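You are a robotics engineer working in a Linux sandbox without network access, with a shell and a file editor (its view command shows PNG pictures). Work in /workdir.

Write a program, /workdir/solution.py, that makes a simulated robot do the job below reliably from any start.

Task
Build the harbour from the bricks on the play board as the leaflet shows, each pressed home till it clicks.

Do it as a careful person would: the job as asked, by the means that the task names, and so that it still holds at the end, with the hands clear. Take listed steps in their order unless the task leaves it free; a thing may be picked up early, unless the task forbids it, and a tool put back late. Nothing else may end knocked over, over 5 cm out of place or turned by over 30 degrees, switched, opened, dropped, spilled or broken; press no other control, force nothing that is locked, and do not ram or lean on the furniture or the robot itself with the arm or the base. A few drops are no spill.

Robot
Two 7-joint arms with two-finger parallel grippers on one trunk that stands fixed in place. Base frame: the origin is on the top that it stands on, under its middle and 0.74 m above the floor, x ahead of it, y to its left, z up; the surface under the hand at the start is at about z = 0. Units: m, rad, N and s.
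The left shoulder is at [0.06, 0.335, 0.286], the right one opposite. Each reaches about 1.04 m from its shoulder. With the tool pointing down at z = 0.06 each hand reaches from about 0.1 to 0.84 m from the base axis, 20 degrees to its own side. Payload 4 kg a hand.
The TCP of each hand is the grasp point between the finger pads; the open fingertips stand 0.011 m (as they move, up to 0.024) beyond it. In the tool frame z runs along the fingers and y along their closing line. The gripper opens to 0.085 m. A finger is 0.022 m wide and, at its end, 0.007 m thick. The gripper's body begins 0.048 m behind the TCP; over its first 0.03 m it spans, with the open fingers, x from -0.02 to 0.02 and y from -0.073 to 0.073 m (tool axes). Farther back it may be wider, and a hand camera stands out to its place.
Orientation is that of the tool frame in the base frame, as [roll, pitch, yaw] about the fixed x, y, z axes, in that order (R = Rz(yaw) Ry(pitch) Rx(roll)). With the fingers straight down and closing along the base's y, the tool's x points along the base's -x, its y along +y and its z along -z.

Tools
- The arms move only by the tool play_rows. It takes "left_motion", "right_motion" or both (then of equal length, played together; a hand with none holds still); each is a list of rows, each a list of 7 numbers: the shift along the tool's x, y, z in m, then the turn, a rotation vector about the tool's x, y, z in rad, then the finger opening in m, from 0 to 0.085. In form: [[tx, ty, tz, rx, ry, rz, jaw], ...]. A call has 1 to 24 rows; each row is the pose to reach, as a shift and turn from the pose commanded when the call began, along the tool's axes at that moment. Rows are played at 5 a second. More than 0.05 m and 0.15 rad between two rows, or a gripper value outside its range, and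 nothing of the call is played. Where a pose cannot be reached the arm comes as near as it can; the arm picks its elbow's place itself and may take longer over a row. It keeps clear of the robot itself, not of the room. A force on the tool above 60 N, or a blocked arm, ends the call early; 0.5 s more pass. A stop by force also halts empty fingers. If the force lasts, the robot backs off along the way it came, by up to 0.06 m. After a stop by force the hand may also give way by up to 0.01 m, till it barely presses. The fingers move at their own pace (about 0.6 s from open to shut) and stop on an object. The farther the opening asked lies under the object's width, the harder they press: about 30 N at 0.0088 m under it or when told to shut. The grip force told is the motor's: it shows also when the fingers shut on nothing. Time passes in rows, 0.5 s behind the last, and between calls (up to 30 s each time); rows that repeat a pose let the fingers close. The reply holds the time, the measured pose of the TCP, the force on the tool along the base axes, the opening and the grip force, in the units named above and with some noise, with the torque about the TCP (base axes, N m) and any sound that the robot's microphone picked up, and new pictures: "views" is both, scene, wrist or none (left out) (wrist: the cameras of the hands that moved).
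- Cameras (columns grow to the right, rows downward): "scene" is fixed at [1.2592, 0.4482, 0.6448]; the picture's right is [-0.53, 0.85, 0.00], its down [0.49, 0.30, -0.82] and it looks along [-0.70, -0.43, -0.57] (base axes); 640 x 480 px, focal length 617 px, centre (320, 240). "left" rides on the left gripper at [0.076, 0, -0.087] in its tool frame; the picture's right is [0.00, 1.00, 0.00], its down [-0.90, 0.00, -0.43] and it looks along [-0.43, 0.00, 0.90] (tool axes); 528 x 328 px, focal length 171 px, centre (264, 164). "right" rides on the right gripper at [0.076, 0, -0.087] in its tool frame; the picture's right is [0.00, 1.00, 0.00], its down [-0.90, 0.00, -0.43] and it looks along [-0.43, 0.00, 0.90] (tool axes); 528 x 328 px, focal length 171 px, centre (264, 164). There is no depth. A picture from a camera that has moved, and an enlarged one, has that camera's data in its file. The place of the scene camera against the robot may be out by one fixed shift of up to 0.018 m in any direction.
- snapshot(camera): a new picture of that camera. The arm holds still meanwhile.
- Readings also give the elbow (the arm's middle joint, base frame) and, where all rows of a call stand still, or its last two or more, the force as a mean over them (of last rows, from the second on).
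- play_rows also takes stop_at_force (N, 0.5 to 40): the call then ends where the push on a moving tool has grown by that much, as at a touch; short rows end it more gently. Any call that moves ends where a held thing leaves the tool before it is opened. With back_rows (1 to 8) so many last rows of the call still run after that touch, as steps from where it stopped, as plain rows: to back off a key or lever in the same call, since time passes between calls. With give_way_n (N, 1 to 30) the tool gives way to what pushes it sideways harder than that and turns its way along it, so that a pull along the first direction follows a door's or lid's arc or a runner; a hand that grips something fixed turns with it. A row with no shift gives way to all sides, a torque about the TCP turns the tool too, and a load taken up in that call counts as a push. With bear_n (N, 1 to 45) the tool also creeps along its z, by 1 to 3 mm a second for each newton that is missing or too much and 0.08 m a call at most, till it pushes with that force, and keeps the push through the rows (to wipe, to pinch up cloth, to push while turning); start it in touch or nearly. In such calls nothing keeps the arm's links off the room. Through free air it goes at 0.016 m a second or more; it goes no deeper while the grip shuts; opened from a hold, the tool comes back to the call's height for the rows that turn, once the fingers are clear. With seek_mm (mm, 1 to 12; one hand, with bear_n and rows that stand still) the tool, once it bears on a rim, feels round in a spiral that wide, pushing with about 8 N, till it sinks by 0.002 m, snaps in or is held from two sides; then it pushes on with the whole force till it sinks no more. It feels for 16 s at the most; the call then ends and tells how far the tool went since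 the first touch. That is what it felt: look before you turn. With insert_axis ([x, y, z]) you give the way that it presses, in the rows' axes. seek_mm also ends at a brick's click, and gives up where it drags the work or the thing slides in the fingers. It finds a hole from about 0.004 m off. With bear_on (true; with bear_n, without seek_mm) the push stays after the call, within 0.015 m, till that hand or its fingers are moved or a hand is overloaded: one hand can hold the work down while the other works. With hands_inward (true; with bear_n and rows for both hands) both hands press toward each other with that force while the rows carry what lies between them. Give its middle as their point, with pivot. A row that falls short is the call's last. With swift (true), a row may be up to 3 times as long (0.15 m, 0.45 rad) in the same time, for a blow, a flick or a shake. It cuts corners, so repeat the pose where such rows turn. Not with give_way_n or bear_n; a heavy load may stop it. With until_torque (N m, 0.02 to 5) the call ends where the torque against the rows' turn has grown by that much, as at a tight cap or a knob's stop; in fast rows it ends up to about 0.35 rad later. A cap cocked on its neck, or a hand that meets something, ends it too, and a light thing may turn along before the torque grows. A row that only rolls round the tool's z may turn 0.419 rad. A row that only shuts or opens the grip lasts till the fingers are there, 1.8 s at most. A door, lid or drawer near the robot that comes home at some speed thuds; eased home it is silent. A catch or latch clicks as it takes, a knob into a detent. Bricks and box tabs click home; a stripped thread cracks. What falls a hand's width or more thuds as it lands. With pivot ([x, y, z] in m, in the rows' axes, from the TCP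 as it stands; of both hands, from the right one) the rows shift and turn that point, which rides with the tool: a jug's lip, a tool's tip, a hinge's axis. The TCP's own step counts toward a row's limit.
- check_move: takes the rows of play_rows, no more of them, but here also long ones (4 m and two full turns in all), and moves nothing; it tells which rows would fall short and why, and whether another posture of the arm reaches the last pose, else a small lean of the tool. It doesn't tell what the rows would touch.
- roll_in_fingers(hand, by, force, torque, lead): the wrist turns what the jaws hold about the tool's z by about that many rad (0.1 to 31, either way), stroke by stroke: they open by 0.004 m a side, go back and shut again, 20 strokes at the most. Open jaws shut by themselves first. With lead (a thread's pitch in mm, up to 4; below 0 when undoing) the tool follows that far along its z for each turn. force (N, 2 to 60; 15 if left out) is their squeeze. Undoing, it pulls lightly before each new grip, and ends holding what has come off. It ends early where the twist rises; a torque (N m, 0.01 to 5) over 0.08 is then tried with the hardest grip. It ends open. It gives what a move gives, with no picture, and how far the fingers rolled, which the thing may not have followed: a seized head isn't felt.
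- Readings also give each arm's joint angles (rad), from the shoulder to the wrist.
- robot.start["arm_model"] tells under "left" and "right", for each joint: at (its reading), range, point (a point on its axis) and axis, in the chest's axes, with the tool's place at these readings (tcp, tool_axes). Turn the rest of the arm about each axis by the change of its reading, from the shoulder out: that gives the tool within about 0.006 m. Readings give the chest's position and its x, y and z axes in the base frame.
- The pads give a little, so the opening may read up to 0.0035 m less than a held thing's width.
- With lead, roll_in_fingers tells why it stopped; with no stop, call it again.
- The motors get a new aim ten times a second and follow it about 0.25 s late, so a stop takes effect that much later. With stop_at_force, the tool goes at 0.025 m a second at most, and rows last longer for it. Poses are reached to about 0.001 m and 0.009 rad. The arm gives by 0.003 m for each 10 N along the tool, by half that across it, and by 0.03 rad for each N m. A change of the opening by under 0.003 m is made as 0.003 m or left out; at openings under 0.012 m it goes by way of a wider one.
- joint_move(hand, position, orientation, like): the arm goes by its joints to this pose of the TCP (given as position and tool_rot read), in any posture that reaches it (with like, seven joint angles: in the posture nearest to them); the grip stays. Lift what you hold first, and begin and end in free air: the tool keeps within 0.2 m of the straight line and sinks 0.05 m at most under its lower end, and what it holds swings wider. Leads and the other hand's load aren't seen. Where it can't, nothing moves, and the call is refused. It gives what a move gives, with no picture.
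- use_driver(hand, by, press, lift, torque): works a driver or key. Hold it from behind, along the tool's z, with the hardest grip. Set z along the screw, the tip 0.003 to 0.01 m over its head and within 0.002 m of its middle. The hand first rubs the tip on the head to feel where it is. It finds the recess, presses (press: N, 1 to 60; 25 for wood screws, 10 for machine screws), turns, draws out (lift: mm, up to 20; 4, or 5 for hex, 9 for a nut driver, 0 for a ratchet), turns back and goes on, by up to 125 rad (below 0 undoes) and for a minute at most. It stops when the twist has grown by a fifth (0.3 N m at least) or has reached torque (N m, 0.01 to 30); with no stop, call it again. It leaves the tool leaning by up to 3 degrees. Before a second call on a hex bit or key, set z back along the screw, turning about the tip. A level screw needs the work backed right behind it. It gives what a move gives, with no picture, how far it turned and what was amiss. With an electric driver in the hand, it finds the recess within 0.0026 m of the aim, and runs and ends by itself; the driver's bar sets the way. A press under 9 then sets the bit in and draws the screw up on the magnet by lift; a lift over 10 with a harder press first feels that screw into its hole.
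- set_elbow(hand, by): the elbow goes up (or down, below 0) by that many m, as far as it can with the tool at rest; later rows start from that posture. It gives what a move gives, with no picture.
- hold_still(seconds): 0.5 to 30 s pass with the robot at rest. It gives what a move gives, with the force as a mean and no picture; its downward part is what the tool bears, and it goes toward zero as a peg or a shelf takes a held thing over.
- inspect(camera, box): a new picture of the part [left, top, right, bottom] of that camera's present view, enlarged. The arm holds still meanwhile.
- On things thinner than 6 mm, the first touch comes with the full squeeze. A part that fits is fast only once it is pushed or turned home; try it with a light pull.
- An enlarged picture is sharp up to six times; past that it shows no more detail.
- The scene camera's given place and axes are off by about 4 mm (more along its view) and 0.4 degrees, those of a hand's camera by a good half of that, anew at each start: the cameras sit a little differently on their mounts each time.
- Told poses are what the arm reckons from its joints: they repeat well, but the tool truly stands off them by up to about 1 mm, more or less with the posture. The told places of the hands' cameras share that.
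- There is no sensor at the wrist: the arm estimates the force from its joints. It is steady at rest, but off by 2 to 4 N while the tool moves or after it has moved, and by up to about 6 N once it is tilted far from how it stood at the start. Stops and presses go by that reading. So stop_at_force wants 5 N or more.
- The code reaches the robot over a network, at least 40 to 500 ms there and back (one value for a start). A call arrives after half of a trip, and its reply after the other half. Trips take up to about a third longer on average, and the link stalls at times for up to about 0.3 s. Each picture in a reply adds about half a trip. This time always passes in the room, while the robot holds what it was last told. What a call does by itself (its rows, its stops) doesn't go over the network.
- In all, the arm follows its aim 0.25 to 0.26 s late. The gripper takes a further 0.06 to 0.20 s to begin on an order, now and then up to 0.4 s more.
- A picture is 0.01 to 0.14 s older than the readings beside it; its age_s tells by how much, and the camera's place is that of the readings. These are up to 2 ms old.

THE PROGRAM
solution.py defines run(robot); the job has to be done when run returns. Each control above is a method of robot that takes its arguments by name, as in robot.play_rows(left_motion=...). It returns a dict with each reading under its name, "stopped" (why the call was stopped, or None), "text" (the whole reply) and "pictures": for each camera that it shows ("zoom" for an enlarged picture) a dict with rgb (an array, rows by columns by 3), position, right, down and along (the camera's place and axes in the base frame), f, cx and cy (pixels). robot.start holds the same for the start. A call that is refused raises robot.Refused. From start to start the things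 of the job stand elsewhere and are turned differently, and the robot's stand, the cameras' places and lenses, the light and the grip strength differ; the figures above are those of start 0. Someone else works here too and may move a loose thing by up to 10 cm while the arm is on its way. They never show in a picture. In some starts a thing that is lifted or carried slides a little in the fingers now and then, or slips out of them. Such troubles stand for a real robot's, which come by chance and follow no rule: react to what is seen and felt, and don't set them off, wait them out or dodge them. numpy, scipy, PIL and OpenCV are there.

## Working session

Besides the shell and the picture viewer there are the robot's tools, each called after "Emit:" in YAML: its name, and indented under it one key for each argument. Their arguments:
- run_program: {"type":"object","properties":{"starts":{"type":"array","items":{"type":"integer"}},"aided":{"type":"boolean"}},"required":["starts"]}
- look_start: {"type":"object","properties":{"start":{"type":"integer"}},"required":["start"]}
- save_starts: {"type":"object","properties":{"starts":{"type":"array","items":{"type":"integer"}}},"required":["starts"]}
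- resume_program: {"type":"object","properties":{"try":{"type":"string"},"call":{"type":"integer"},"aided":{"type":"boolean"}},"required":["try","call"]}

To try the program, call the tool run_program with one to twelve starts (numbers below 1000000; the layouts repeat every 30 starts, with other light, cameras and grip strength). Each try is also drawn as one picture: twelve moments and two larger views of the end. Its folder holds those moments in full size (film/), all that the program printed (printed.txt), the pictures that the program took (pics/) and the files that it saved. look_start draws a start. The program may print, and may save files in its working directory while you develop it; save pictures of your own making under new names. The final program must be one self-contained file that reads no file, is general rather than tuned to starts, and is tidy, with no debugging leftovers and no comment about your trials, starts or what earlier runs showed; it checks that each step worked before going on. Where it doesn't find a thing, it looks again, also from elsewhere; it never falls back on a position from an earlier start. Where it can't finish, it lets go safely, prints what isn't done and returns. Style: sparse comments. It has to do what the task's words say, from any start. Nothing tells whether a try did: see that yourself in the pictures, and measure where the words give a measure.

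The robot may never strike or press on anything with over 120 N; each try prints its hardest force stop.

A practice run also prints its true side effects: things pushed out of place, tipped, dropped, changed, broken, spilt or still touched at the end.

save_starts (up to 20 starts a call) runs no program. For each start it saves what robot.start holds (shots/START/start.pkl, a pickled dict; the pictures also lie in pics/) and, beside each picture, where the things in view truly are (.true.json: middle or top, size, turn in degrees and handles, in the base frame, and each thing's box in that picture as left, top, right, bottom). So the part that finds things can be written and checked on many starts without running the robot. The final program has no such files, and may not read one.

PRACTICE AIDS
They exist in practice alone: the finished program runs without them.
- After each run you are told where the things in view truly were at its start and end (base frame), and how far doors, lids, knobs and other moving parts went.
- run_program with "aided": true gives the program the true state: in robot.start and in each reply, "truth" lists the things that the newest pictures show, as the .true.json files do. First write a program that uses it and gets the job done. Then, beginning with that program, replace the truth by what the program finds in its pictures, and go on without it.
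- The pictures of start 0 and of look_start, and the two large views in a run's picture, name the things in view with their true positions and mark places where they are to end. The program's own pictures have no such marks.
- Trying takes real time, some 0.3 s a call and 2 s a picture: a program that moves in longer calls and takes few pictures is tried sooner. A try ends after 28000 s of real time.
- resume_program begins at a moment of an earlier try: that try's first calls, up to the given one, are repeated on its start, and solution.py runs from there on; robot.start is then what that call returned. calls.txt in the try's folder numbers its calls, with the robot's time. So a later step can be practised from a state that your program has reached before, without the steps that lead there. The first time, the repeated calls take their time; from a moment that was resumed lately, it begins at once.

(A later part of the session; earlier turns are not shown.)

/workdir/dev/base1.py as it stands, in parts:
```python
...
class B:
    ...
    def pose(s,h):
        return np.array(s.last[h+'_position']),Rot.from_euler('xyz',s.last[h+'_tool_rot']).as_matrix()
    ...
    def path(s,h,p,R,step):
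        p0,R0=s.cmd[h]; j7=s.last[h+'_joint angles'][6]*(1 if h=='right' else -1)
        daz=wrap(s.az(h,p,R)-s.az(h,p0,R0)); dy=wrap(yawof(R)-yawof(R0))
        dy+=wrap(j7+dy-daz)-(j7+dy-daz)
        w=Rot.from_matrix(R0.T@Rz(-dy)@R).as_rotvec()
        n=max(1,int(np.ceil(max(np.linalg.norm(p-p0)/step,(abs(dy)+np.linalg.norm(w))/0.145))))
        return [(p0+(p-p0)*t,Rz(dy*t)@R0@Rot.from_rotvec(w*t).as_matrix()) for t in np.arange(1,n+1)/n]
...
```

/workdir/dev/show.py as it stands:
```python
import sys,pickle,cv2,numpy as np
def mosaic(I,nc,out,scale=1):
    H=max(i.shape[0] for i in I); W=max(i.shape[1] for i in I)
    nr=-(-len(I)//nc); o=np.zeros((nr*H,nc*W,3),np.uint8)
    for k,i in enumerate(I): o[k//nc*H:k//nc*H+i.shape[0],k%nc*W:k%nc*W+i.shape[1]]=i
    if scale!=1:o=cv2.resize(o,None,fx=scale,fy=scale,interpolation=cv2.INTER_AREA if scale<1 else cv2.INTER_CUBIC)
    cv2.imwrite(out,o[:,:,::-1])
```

View /workdir/v/l.png

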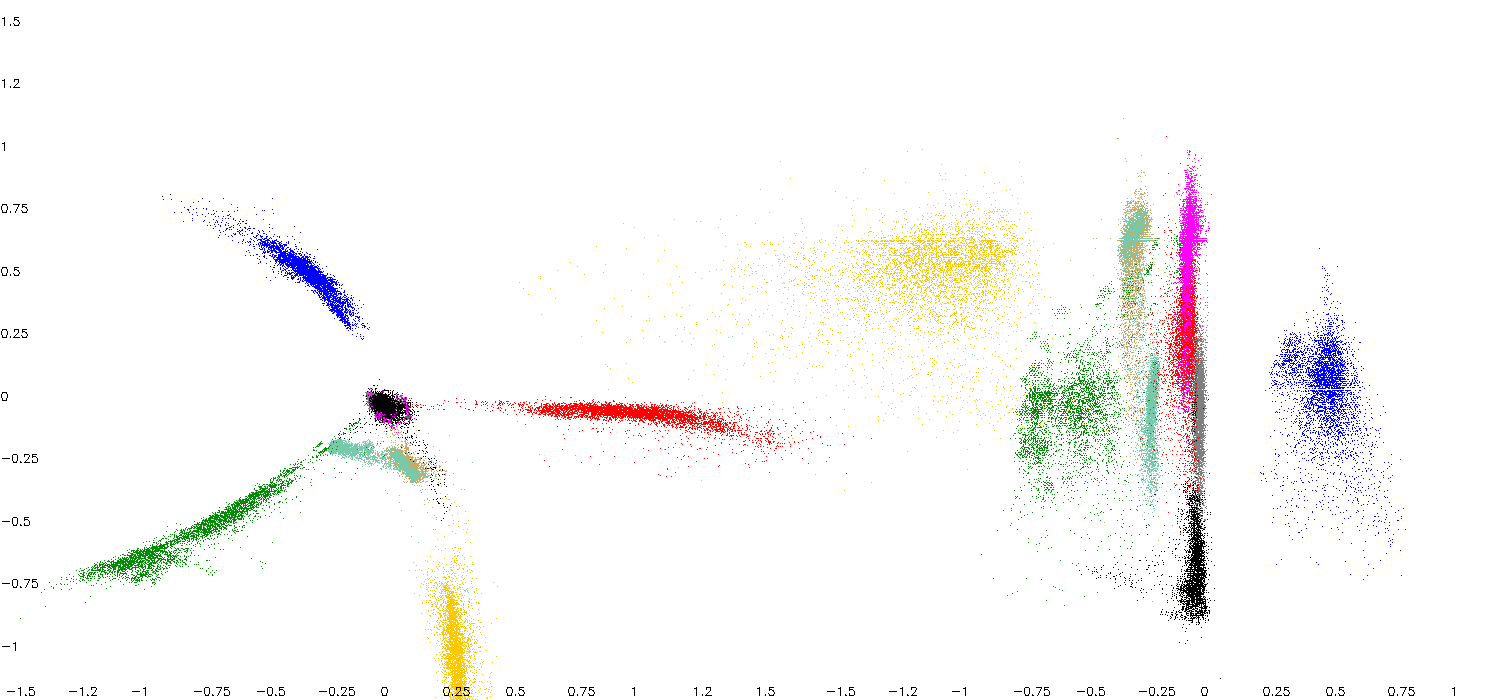

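```bash
cd /workdir; mkdir -p src; cat > src/a_geom.py <<'E'
"""Builds the brick harbour of the leaflet with two arms and their hand cameras."""
from dataclasses import dataclass
from functools import lru_cache
from itertools import product

import cv2
import numpy as np
from numpy.lib.stride_tricks import sliding_window_view
from scipy.spatial import ConvexHull
from scipy.spatial.transform import Rotation

MM = 0.001
DEG = np.pi / 180
X, Y, Z = np.eye(3)
PITCH = 16 * MM
COURSE = 19.2 * MM
THIN = 6.4 * MM
STUD_HEIGHT = 4.4 * MM
STUD_RADIUS = 4.7 * MM
HOLE_RADIUS = 3.2 * MM
SLOPE_LIP = 5 * MM
BOARD_TOP = 9 * MM


# ---------------------------------------------------------------- geometry

def unit(v):
    return v / (np.linalg.norm(v, axis=-1, keepdims=True) + 1e-12)


def wrap(a):
    return (a + np.pi) % (2 * np.pi) - np.pi


def turn(vector):
    return cv2.Rodrigues(np.asarray(vector, float))[0]


def rotvec(R):
    return Rotation.from_matrix(R[:3, :3]).as_rotvec()


def frame(R=None, p=(0, 0, 0)):
    T = np.eye(4)
    if R is not None:
        T[:3, :3] = R
    T[:3, 3] = p
    return T


def inverse(T):
    return frame(T[:3, :3].T, -T[:3, :3].T @ T[:3, 3])


def apply(T, points):
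    return np.asarray(points) @ T[:3, :3].T + T[:3, 3]


def shifted(T, by):
    return frame(T[:3, :3], T[:3, 3] + by)


def pointing_down(yaw):
    return turn(yaw * Z) @ np.diag([1.0, -1, -1])


def heading(T):
    return np.arctan2(T[1, 0], T[0, 0])


def tilt(T):
    return np.arccos(np.clip(T[2, 2], -1, 1))


def box(*spans):
    return np.array(list(product(*spans)), float)


def circle(n):
    a = (np.arange(n) + 0.5) * 2 * np.pi / n
    return np.c_[np.cos(a), np.sin(a), np.zeros(n)]


class Solid:
    """A convex body."""

    def __init__(self, corners, planes=None):
        self.corners = corners
        if planes is None:
            planes = ConvexHull(corners).equations
            planes = planes[np.unique(planes.round(5) + 0.0, axis=0, return_index=True)[1]]
        self.planes = planes

    def moved(self, T):
        return Solid(apply(T, self.corners), self.planes @ inverse(T))

    def distance(self, points):
        return (points @ self.planes[:, :3].T + self.planes[:, 3]).max(-1)

    def hides(self, points, eye, grow):
        a = points @ self.planes[:, :3].T + self.planes[:, 3] - grow
        b = self.planes[:, :3] @ eye + self.planes[:, 3] - grow
        t = a / (a - b + 1e-15)
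        enter = np.where(a > 0, np.where(b > 0, 2, t), 0).max(1)
        return enter < np.where((b > 0) & (a <= 0), t, 1).min(1)


# ---------------------------------------------------------------- shapes

EDGE, SMOOTH, RIM, HOLE = range(4)


class Model:
    """Solids and studs, with samples of their edges: point, direction, both face normals, kind, length."""

    def __init__(self, solids, studs, samples):
        self.solids, self.studs, self.samples = solids, studs, samples
        self.corners = np.vstack([s.corners for s in solids])
        self.centre = (self.corners.min(0) + self.corners.max(0)) / 2
        self.radius = np.linalg.norm(self.corners - self.centre, axis=1).max()
        tips = studs[:, None] + STUD_RADIUS * circle(8) + STUD_HEIGHT * Z
        self.outline = np.vstack([self.corners, tips.reshape(-1, 3)])

    def moved(self, T):
        s = self.samples.copy()
        s[:, :12] = (s[:, :12].reshape(-1, 4, 3) @ T[:3, :3].T).reshape(-1, 12)
        s[:, :3] += T[:3, 3]
        return Model([b.moved(T) for b in self.solids], apply(T, self.studs), s)

    def seen_from(self, eye):
        """The samples in sight, and which of them lie on the silhouette."""
        s = self.samples
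        ray = unit(eye - s[:, :3])
        a, b, kind = (ray * s[:, 6:9]).sum(1), (ray * s[:, 9:12]).sum(1), s[:, 12]
        contour = a * b < 0
        keep = np.where(kind == HOLE, a > 0.3, np.where(kind == SMOOTH, contour, np.maximum(a, b) > 0))
        if len(self.solids) > 1 or eye[2] < self.corners[:, 2].max():
            for solid in self.solids:
                keep[keep] = ~solid.hides(s[keep, :3], eye, -0.3 * MM)
        body = np.flatnonzero(keep & (kind <= SMOOTH))
        if len(self.studs) and len(body):
            start = s[body, None, :3] - self.studs
            way = (eye - s[body, :3])[:, None]
            ends = np.stack([-start[..., 2], STUD_HEIGHT - start[..., 2]]) / (way[..., 2] + 1e-12)
            low, high = ends.min(0).clip(0, 1), ends.max(0).clip(0, 1)
            t = (-(start * way)[..., :2].sum(-1) / ((way[..., :2] ** 2).sum(-1) + 1e-12)).clip(low, high)
            miss = np.linalg.norm((start + t[..., None] * way)[..., :2], axis=-1)
            keep[body] = ~((miss < STUD_RADIUS) & (high > low)).any(1)
        return s[keep], (contour & (kind <= SMOOTH))[keep]


def edge_samples(solid, spacing):
    on = np.abs(solid.corners @ solid.planes[:, :3].T + solid.planes[:, 3]) < 1e-6
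    rows = []
    for i, j in zip(*np.nonzero(np.triu(on.astype(int) @ on.T >= 2, 1))):
        a, b = solid.corners[[i, j]]
        n1, n2 = solid.planes[on[i] & on[j]][:2, :3]
        length = np.linalg.norm(b - a)
        count = max(1, round(length / spacing))
        for t in (np.arange(count) + 0.5) / count:
            rows.append([*(a + t * (b - a)), *unit(b - a), *n1, *n2, SMOOTH if n1 @ n2 > 0.95 else EDGE,
                         length / count])
    return np.array(rows)


def stud_samples(studs, count):
    rows = []
    for stud, out in product(studs, circle(count)):
        along = [-out[1], out[0], 0]
        for radius, kind, share in ((STUD_RADIUS, RIM, 0.5), (HOLE_RADIUS, HOLE, 1.5)):
            rows.append([*(stud + STUD_HEIGHT * Z + radius * out), *along, *Z, *out, kind,
                         share * 2 * np.pi * radius / count])
    return np.array(rows).reshape(-1, 14)


# studs along x, studs along y, height, quarter turns after which it looks the same
SHAPES = {'2x4': (4, 2, COURSE, 2), '2x6': (6, 2, COURSE, 2), '2x2': (2, 2, COURSE, 1),
          'round': (2, 2, COURSE, 1), 'slope': (2, 2, COURSE, 4), 'plate': (2, 2, THIN, 1),
          'base': (12, 8, THIN, 2)}


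@lru_cache(None)
def model_of(shape):
    """Origin in the middle of the underside; a slope falls towards +x."""
    nx, ny, height, _ = SHAPES[shape]
    a, b = nx * PITCH / 2 - 0.1 * MM, ny * PITCH / 2 - 0.1 * MM
    studs = box((np.arange(nx) - (nx - 1) / 2) * PITCH, (np.arange(ny) - (ny - 1) / 2) * PITCH, [height])
    corners = box((-a, a), (-b, b), (0, height))
    if shape == 'round':
        corners = np.vstack([a * circle(32), a * circle(32) + height * Z])
    elif shape == 'slope':
        corners = np.vstack([box((-a, a), (-b, b), [0]), box((-a, 0), (-b, b), [height]),
                             box([a], (-b, b), [SLOPE_LIP])])
        studs = studs[studs[:, 0] < 0]
    solid = Solid(corners)
    fine = shape != 'base'
    return Model([solid], studs, np.vstack([edge_samples(solid, (2.5 if fine else 3) * MM),
                                            stud_samples(studs, 12 if fine else 8)]))


def assembly(parts):
    """One model of several (shape, pose) parts, without the studs that are covered."""
    models = [model_of(shape).moved(T) for shape, T in parts]
    solids = [m.solids[0] for m in models]
    samples = np.vstack([m.samples for m in models])
    studs = np.vstack([m.studs for m in models])
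    for solid in solids:
        studs = studs[solid.distance(studs + 2 * MM * Z) > 0]
    return Model(solids, studs, samples)
E
cat > src/b_vision.py <<'E'


# ---------------------------------------------------------------- pictures

WOOD = np.array([0.90, 0.80, 0.60])


class View:
    """A picture with its camera; usable marks the pixels that show the room."""

    def __init__(self, rgb, pose, f, centre, usable=None):
        self.rgb, self.pose, self.f, self.centre = rgb, pose, f, np.asarray(centre, float)
        self.eye = pose[:3, 3]
        self.size = np.array(rgb.shape[1::-1])
        self.usable = np.ones(rgb.shape[:2], np.uint8) if usable is None else usable
        self.cache = {}

    @staticmethod
    def of(picture):
        u, _, vt = np.linalg.svd(np.stack([picture[k] for k in ('right', 'down', 'along')], 1))
        return View(picture['rgb'].astype(np.float32) / 255, frame(u @ vt, picture['position']),
                    picture['f'], (picture['cx'] - 0.5, picture['cy'] - 0.5))

    def project(self, points):
        q = (np.asarray(points) - self.eye) @ self.pose[:3, :3]
        return self.centre + self.f * q[..., :2] / np.maximum(q[..., 2:], 1e-3)

    def at_height(self, pixels, z):
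        q = (np.asarray(pixels, float) - self.centre) / self.f
        ray = q @ self.pose[:3, :2].T + self.pose[:3, 2]
        return self.eye + ray * (z - self.eye[2]) / np.minimum(ray[..., 2:], -1e-3)

    def shows(self, points):
        uv = np.rint(self.project(points)).astype(int)
        inside = ((uv >= 0) & (uv < self.size)).all(-1)
        uv = uv.clip(0, self.size - 1)
        return inside & (self.usable[uv[..., 1], uv[..., 0]] > 0)

    def sample(self, image, pixels):
        uv = np.atleast_2d(pixels).astype(np.float32)
        out = cv2.remap(image, uv if uv.ndim == 3 else uv[None], None, cv2.INTER_LINEAR,
                        borderMode=cv2.BORDER_REPLICATE)
        return out if uv.ndim == 3 else out[0]

    def mask_of(self, points, grow=0):
        mask = np.zeros(self.rgb.shape[:2], np.uint8)
        hull = cv2.convexHull(np.rint(self.project(points).clip(-9000, 9000)).astype(np.int32))
        cv2.fillConvexPoly(mask, hull, 1)
        if grow:
            cv2.polylines(mask, [hull], True, 1, 2 * int(grow) + 1)
        return mask

    def hide(self, solids, grow=2):
        for solid in solids:
            self.usable = self.usable & (1 - self.mask_of(solid.corners, grow))

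    def pixel_size(self, point):
        return ((point - self.eye) @ self.pose[:3, 2]) / self.f

    def crop(self, point, radius, pixel):
        """What a camera in the same place would see when aimed at the point, at the given pixel size."""
        along = unit(point - self.eye)
        right = unit(np.cross(self.pose[:3, 1], along))
        R = np.stack([right, np.cross(along, right), along], 1)
        f, half = np.linalg.norm(point - self.eye) / pixel, int(radius / pixel)
        source = np.array([[self.f, 0, self.centre[0]], [0, self.f, self.centre[1]], [0, 0, 1]])
        H = source @ self.pose[:3, :3].T @ R @ np.linalg.inv([[f, 0, half], [0, f, half], [0, 0, 1]])
        shrink = pixel / self.pixel_size(point)
        rgb = cv2.GaussianBlur(self.rgb, (0, 0), 0.4 * shrink) if shrink > 1.3 else self.rgb
        size = (2 * half + 1, 2 * half + 1)
        rgb = cv2.warpPerspective(rgb, H, size, flags=cv2.INTER_CUBIC | cv2.WARP_INVERSE_MAP,
                                  borderMode=cv2.BORDER_REPLICATE)
        usable = cv2.warpPerspective(self.usable, H, size, flags=cv2.INTER_NEAREST | cv2.WARP_INVERSE_MAP)
        return View(rgb.clip(0, 2), frame(R, self.eye), f, (half, half), usable)

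    def balance(self, where):
        """The gain that gives the wood within the mask its usual colour, or None."""
        rgb = self.rgb[(where & self.usable) > 0][::3]
        if len(rgb) < 200:
            return None
        hue, saturation, value = cv2.cvtColor(rgb[None], cv2.COLOR_RGB2HSV)[0].T
        wood = (hue > 25) & (hue < 70) & (saturation > 0.12) & (saturation < 0.55) & (value > 0.4)
        if wood.sum() < 200:
            return None
        wood &= value >= np.percentile(value[wood], 30)
        return (WOOD / np.median(rgb[wood], 0)).astype(np.float32)

    def tones(self, blur=0.8):
        if blur not in self.cache:
            self.cache[blur] = np.log(cv2.GaussianBlur(self.rgb, (0, 0), blur) + 0.25)
        return self.cache[blur]

    def colour(self, name):
        if 'colours' not in self.cache:
            rgb = cv2.GaussianBlur(self.rgb, (0, 0), 0.9)
            log = np.log(rgb + 0.04)
            a, b, value = log[..., 0] - log[..., 1], log[..., 2] - log[..., 1], rgb.max(-1)
            angle = np.arctan2(-b, a) / DEG
            neutral = np.hypot(a - 0.01, b + 0.02) < 0.125
            self.cache['colours'] = {
                'blue': (b > 0.15) & (a < 0) & (b - a > 0.25),
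                'red': (a > 0.25) & (np.abs(angle) < 24),
                'orange': (a > 0.33) & (angle >= 24) & (angle < 60) & (value > 0.4),
                'yellow': (a > 0.1) & (b < -0.55) & (angle >= 60) & (value > 0.4),
                'green': (a < -0.33) & (b < -0.15),
                'black': (value < 0.36) & (np.abs(a) < 0.3) & (b > -0.5) & (b < 0.15) | neutral & (value < 0.46),
                'grey': neutral & (value > 0.33) & (value < 0.85),
                'white': neutral & (value > 0.6),
                'wood': (a > 0) & (a < 0.25) & (b < -0.15) & (b > -0.5) & (value > 0.45),
                'mat': (a < -0.07) & (a > -0.35) & (b < -0.08) & (b > -0.4) & (value > 0.25)}
        return self.cache['colours'][name].astype(np.uint8) & self.usable


# ---------------------------------------------------------------- fitting a model to a picture

class Edges:
    """The edge samples of a model that a view can see."""

    def __init__(self, view, model, T, blockers=()):
        samples, contour = model.seen_from(apply(inverse(T), view.eye))
        points = apply(T, samples[:, :3])
        keep = view.shows(points)
        for solid in blockers:
            keep[keep] = ~solid.hides(points[keep], view.eye, 0.7 * MM)
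        self.view, self.share = view, samples[keep, 13].sum() / (samples[:, 13].sum() + 1e-9)
        self.samples, self.contour = samples[keep], contour[keep]
        self.hole = self.samples[:, 12] == HOLE
        self.place(T)

    def place(self, T):
        s = self.samples
        self.points = apply(T, s[:, :3])
        self.pixels = self.view.project(self.points)
        step = self.view.project(apply(T, s[:, :3] + 0.1 * MM * s[:, 3:6])) - self.pixels
        self.normal = unit(step)[:, ::-1] * (1, -1)
        outward = np.where(self.hole[:, None], s[:, 9:12], s[:, 6:9] + s[:, 9:12])
        out = self.view.project(apply(T, s[:, :3] + 0.1 * MM * outward)) - self.pixels
        self.normal *= np.where((out * self.normal).sum(1) < 0, -1, 1)[:, None]
        seen = np.linalg.norm(step, axis=1) * self.view.pixel_size(self.points) / (0.1 * MM)
        self.length = s[:, 13] * seen.clip(0, 1)

    def measure(self, reach):
        """For each sample the offset to the likeliest edge across it, in pixels, and how clear that edge is."""
        view, count = self.view, int(np.ceil(reach)) + 2
        steps = np.arange(-count, count + 1.0)
        line = self.pixels[:, None] + steps[:, None] * self.normal[:, None]
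        side = self.normal[:, None, ::-1] * (1, -1)
        tones = view.tones(0.8 if reach < 5 else 1.3)
        left, right = view.sample(tones, line + side), view.sample(tones, line - side)
        profile = (left + right + view.sample(tones, line)) / 3
        slope = (profile[:, 2:] - profile[:, :-2]) / 2
        strength = np.where(self.hole[:, None], slope.sum(-1).clip(0) / np.sqrt(3), np.linalg.norm(slope, axis=-1))
        across = np.linalg.norm(left - right, axis=-1)[:, 2:-2] / 2
        before, here, after = strength[:, :-2], strength[:, 1:-1], strength[:, 2:]
        offset = steps[2:-2] + (0.5 * (before - after) / np.minimum(before - 2 * here + after, -1e-6)).clip(-0.5, 0.5)
        clear = ((here ** 2 - across ** 2) / (here ** 2 + 0.018 ** 2)).clip(0) * (here >= before) * (here >= after)
        best = (clear * here ** 0.3 * np.exp(-0.5 * (offset / reach) ** 2)).argmax(1)
        rows = np.arange(len(best))
        return offset[rows, best], clear[rows, best]


@dataclass
class Fit:
    pose: np.ndarray
    support: float = 0.0
    length: float = 0.0
    holes: float = 0.0
    share: float = 0.0

    @property
    def evidence(self):
        return (self.support - 0.35) * self.length


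def spread(shift, angle, axes=None):
    """The weight of a prior with these standard deviations along and about the given axes."""
    R = np.eye(3) if axes is None else axes[:3, :3]
    weight = np.zeros((6, 6))
    weight[:3, :3] = R @ np.diag(np.broadcast_to(angle, 3) ** -2.0) @ R.T
    weight[3:, 3:] = R @ np.diag(np.broadcast_to(shift, 3) ** -2.0) @ R.T
    return weight


def refine(views, model, T, prior, reaches, blockers=(), anchor=None):
    """Moves the model from T until its edges lie on those of the pictures."""
    anchor = T if anchor is None else anchor
    for k, reach in enumerate(reaches):
        if k % 3 == 0:
            seen = [e for e in (Edges(v, model, T, blockers) for v in views) if len(e.samples) > 8]
            if not seen:
                return Fit(T)
        centre = apply(T, model.centre)
        rows, offsets, weights = [], [], []
        for edges in seen:
            edges.place(T)
            view = edges.view
            offset, clear = edges.measure(reach)
            q = (edges.points - view.eye) @ view.pose[:3, :3]
            gradient = np.c_[edges.normal, -(edges.normal * q[:, :2]).sum(1) / q[:, 2]] * view.f / q[:, 2:]
            gradient = gradient @ view.pose[:3, :3].T
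            rows.append(np.c_[np.cross(edges.points - centre, gradient), gradient])
            offsets.append(offset)
            weights.append(clear * edges.length / (2.5 * MM))
        J, offset, weight = np.vstack(rows), np.concatenate(offsets), np.concatenate(weights)
        away = np.r_[rotvec(T[:3, :3] @ anchor[:3, :3].T), centre - apply(anchor, model.centre)]
        step, scale = np.zeros(6), 0.35 * reach + 0.2
        for widen in (2, 1, 1):
            w = weight / (1 + ((offset - J @ step) / (widen * scale)) ** 2) ** 2 / scale ** 2 / 4
            step = np.linalg.solve(J.T @ (J * w[:, None]) + prior, J.T @ (w * offset) - prior @ away)
        R = turn(step[:3])
        T = frame(R, centre + step[3:] - R @ centre) @ T
    return judge(views, model, T, blockers)


def judge(views, model, T, blockers=()):
    seen = [e for e in (Edges(v, model, T, blockers) for v in views) if len(e.samples) > 8]
    if not seen:
        return Fit(T)
    hit = []
    for edges in seen:
        offset, clear = edges.measure(2)
        slack = max(0.9, 0.4 * MM / edges.view.pixel_size(edges.points.mean(0)))
        hit.append(clear * np.exp(-0.5 * (offset / slack) ** 2))
    hit, length, hole = (np.concatenate(v) for v in (hit, [e.length for e in seen], [e.hole for e in seen]))
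    holes = float(hit[hole].mean()) if hole.any() else 0.0
    return Fit(T, float(hit @ length / length.sum()), float(length.sum()), holes, max(e.share for e in seen))


class Matcher:
    """Slides models over a view and tells where their edges agree best with it."""

    def __init__(self, view, mask, reach):
        tones = view.tones()
        gx, gy = (cv2.Sobel(tones, -1, *d, scale=1 / 8) for d in ((1, 0), (0, 1)))
        xx, yy, xy = (gx * gx).sum(-1), (gy * gy).sum(-1), (gx * gy).sum(-1)
        lx, ly = gx.mean(-1), gy.mean(-1)
        soft = cv2.GaussianBlur(mask.astype(np.float32), (0, 0), 2)
        maps = [(xx - yy) / (xx + yy + 0.03 ** 2), 2 * xy / (xx + yy + 0.03 ** 2),
                lx / np.sqrt(lx ** 2 + ly ** 2 + 0.02 ** 2), ly / np.sqrt(lx ** 2 + ly ** 2 + 0.02 ** 2),
                cv2.Sobel(soft, -1, 1, 0, scale=-0.5), cv2.Sobel(soft, -1, 0, 1, scale=-0.5)]
        maps = np.stack([np.pad(cv2.GaussianBlur(m, (0, 0), 0.7) * view.usable, reach) for m in maps])
        self.view, self.reach = view, reach
        self.windows = sliding_window_view(maps, (2 * reach + 1, 2 * reach + 1), axis=(1, 2))

    def best(self, model, T, blockers=()):
        edges = Edges(self.view, model, T, blockers)
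        if len(edges.samples) < 8:
            return -np.inf, T
        u, v = np.rint(edges.pixels).astype(int).T
        nx, ny = edges.normal.T
        total = np.zeros(self.windows.shape[-2:], np.float32)
        parts = ((~edges.hole, 0, nx * nx - ny * ny, 2 * nx * ny), (edges.hole, 2, nx, ny), (edges.contour, 4, nx, ny))
        for pick, layer, first, second in parts:
            for k, factor in enumerate((first, second)):
                total += np.tensordot((factor * edges.length)[pick].astype(np.float32),
                                      self.windows[layer + k, v[pick], u[pick]], 1)
        dv, du = np.array(np.unravel_index(total.argmax(), total.shape)) - self.reach
        move = self.view.pose[:3, :2] @ (du, dv) * self.view.pixel_size(apply(T, model.centre))
        return total.max() - 0.25 * edges.length.sum(), shifted(T, move)
E
cat > dev/fit1.py <<'E'
import sys,glob,time; sys.path.insert(0,'dev')
exec(open('src/a_geom.py').read()); exec(open('src/b_vision.py').read())
from show import *
def shape_of(n):
    for k,s in (('base','base'),('round','round'),('slope','slope'),('building plate','plate'),('four','2x4'),('six','2x6'),('two-by-two','2x2')):
        if k in n:return s
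def draw(view,model,T,im=None,k=2,bl=()):
    if im is None: im=cv2.resize((view.rgb*255).clip(0,255).astype(np.uint8),None,fx=k,fy=k,interpolation=cv2.INTER_CUBIC)
    e=Edges(view,model,T,bl)
    if len(e.samples)<3: return im
    o,c=e.measure(2)
    for p,oo,cc in zip(e.pixels,o,c):
        cv2.circle(im,tuple(np.rint(((p+.5)*k-.5)*8).astype(int)),8,(0,255,255) if cc>.4 and abs(oo)<1.2 else (255,0,255),-1,cv2.LINE_AA,3)
    return im
if __name__=='__main__':
  I=[]
  for f in sorted(glob.glob('runs/00[78]_*/data.pkl'))[:6]:
    D=pickle.load(open(f,'rb'))
    for p in D['pics']:
        if p['tag']!='close':continue
        v=View.of(p['pic']); 
        t=min(D['truth'][1:],key=lambda t:np.linalg.norm(v.project(np.array(t['centre']))-v.size/2))
        sh=shape_of(t['name']); m=model_of(sh); c=np.array(t['centre'])
        t0=time.time()
        cr=v.crop(c,m.radius+.02,.8*MM); M=Matcher(cr,cr.colour(t['name'].split()[0]),10)
        H=[]
        for tl in [np.zeros(3)]+list(circle(6)*20*DEG):
            for y in np.arange(0,SHAPES[sh][3]*90,15):
                R=turn(tl)@turn(y*DEG*Z); H.append(M.best(m,frame(R,c-R@m.centre)))
        H.sort(key=lambda h:-h[0]); t1=time.time()
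        F=[refine([cr],m,h[1],spread([.01,.01,.005],.3),(4,3,3,2,2,1.5)) for h in H[:4]]
        b=max(F,key=lambda f:f.evidence)
        cr=v.crop(c,m.radius+.008,.3*MM)
        b=refine([cr],m,b.pose,spread([.01,.01,.01],.3),(4,3,3,2,2,1.5,1.5,1.5,1.5))
        print(f[5:16],p['hand'],sh,'%.2f %.2f'%(b.support,b.holes),((apply(b.pose,m.centre+STUD_HEIGHT/2*Z)-c)*1000).round(1),round(tilt(b.pose)/DEG,1),t['tilt'],round(heading(b.pose)/DEG,1),t['yaw'],'%.2f %.2f'%(t1-t0,time.time()-t1))
        I.append(cv2.resize(draw(cr,m,b.pose),(400,400)))
  mosaic(I[:15],5,'v/l.png')
E
python3 dev/fit1.py
```

```text
007_start0/ right plate 0.80 0.61 [ 1.   0.7 -2.3] 19.0 19 18.8 -72.0 0.03 0.03
007_start0/ left slope 0.86 0.66 [-2.9 -1.3 -8.2] 1.2 0 23.2 23.0 0.09 0.03
007_start0/ left 2x4 0.72 0.58 [-2.4 -1.3 -4. ] 1.7 0 110.1 -70.0 0.07 0.04
007_start0/ left 2x4 0.75 0.60 [-0.7 -2.3 -4.2] 11.9 12 116.4 -64.0 0.06 0.04
007_start27 right round 0.77 0.64 [ 0.1 -0.8  1.1] 17.7 18 -0.1 90.0 0.03 0.03
007_start27 right slope 0.90 0.87 [ 0.9  0.3 -0.7] 20.6 21 -101.8 -102.0 0.08 0.03
007_start27 right slope 0.45 0.17 [-6.7  0.7  6.8] 35.4 90 -4.5 1.0 0.08 0.03
007_start27 left 2x4 0.82 0.78 [ 2.4  1.4 -2.7] 1.3 0 19.6 -161.0 0.06 0.04
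007_start5/ left 2x4 0.74 0.58 [ 1.3  1.1 -1.9] 0.5 0 61.1 -119.0 0.06 0.04
007_start5/ left slope 0.88 0.63 [ 0.6 -0.8 -4.2] 0.8 0 -23.7 -24.0 0.10 0.03
007_start5/ left slope 0.85 0.69 [ 0.5  2.1 -2.8] 22.7 23 -25.4 -26.0 0.09 0.03
007_start5/ left 2x4 0.74 0.64 [-1.7  2.5 -1.3] 9.4 10 139.3 139.0 0.07 0.04
008_start1/ right round 0.78 0.69 [ 0.3 -0.3 -2.1] 17.8 18 0.5 1.0 0.02 0.03
008_start1/ right slope 0.83 0.69 [ 0.2  0.1 -1.2] 1.7 0 29.0 30.0 0.08 0.03
008_start1/ left round 0.77 0.62 [-0.6  2.5  0.2] 0.5 0 82.4 -98.0 0.02 0.03
008_start1/ left 2x4 0.80 0.75 [-2.9  1.3 -2.1] 2.3 0 9.1 9.0 0.07 0.04
008_start11 right slope 0.82 0.68 [-2.8 -0.7 -4.8] 19.1 19 10.3 10.0 0.08 0.03
008_start11 right round 0.73 0.58 [-2.1 -2.7 -4.4] 25.9 27 47.1 -133.0 0.03 0.03
008_start11 left 2x2 0.67 0.47 [ 2.3  1.4 -1.2] 22.8 22 38.4 -48.0 0.03 0.03
008_start11 left 2x4 0.74 0.58 [1.6 2.  0.3] 13.6 14 21.8 22.0 0.07 0.05
008_start12 right 2x4 0.74 0.63 [-1.9  0.8 -1.1] 20.0 20 0.4 0.0 0.07 0.05
008_start12 right 2x4 0.78 0.74 [-2.2  0.8 -1.3] 1.1 0 92.8 -87.0 0.07 0.04
008_start12 left 2x4 0.83 0.75 [ 0.6 -0.9  0. ] 12.9 13 78.4 -102.0 0.07 0.05
008_start12 left 2x4 0.79 0.83 [ 2.1 -0.9 -0.3] 13.8 13 151.3 -29.0 0.07 0.05
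```

View /workdir/v/l.png

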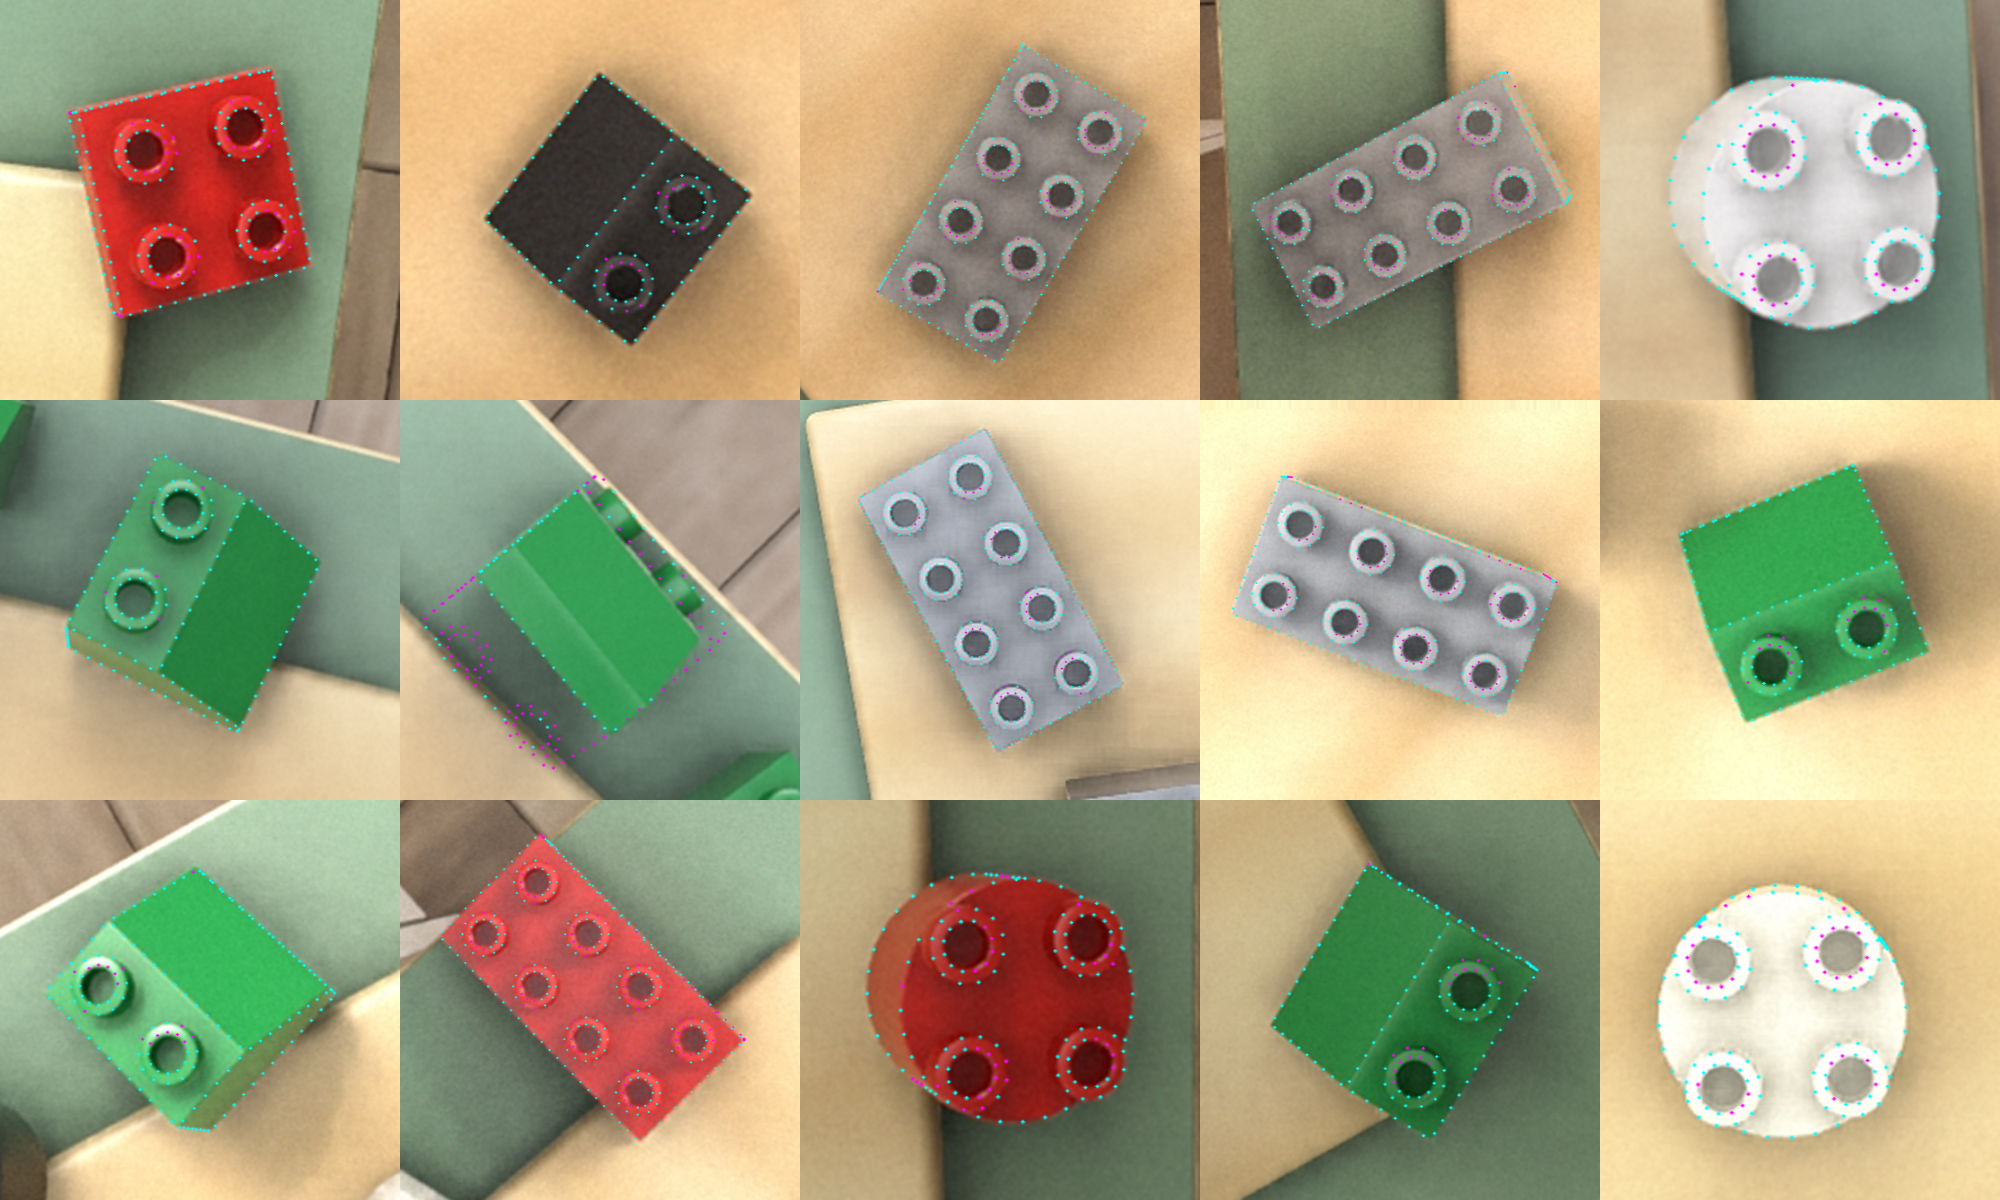

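```bash
cd /workdir && ls -la . src dev v | head -100
```

```text
.:
total 48
drwxr-xr-x  9 agent agent 4096 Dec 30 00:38 .
drwxr-xr-x 22 root  root  4096 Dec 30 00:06 ..
drwxr-xr-x  2 agent agent 4096 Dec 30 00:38 dev
drwxr-xr-x  2 agent agent 4096 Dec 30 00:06 pics
drwxr-xr-x 21 agent agent 4096 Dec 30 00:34 runs
drwxr-xr-x 32 agent agent 4096 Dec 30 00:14 shots
-rw-r--r--  1 agent agent 7204 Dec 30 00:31 solution.py
drwxr-xr-x  2 agent agent 4096 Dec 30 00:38 src
drwxr-xr-x  3 agent agent 4096 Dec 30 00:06 start0
drwxr-xr-x  2 agent agent 4096 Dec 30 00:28 v

dev:
total 40
drwxr-xr-x 2 agent agent 4096 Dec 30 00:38 .
drwxr-xr-x 9 agent agent 4096 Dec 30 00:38 ..
-rw-r--r-- 1 agent agent 1857 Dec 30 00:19 base0.py
-rw-r--r-- 1 agent agent 3375 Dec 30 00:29 base1.py
-rw-r--r-- 1 agent agent 2235 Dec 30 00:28 board0.py
-rw-r--r-- 1 agent agent 2112 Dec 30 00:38 fit1.py
-rw-r--r-- 1 agent agent  410 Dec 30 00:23 mos.py
-rw-r--r-- 1 agent agent 1209 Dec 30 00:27 reach.py
-rw-r--r-- 1 agent agent  420 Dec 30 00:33 show.py
-rw-r--r-- 1 agent agent 2326 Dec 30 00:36 stats.py

src:
total 32
drwxr-xr-x 2 agent agent  4096 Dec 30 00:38 .
drwxr-xr-x 9 agent agent  4096 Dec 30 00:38 ..
-rw-r--r-- 1 agent agent  7401 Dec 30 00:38 a_geom.py
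-rw-r--r-- 1 agent agent 13055 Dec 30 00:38 b_vision.py

v:
total 14108
drwxr-xr-x 2 agent agent    4096 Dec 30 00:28 .
drwxr-xr-x 9 agent agent    4096 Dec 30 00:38 ..
-rw-r--r-- 1 agent agent  620936 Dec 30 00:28 l.jpg
-rw-r--r-- 1 agent agent 2839886 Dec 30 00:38 l.png
-rw-r--r-- 1 agent agent  808843 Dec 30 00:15 m0.jpg
-rw-r--r-- 1 agent agent  773822 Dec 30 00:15 m1.jpg
-rw-r--r-- 1 agent agent  742005 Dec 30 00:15 m2.jpg
-rw-r--r-- 1 agent agent  755908 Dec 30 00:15 m3.jpg
-rw-r--r-- 1 agent agent  732220 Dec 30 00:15 m4.jpg
-rw-r--r-- 1 agent agent 1818958 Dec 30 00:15 s0.png
-rw-r--r-- 1 agent agent 1973587 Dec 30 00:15 s1.png
-rw-r--r-- 1 agent agent 1593374 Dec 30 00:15 s2.png
-rw-r--r-- 1 agent agent 1754707 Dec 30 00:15 s3.png
```

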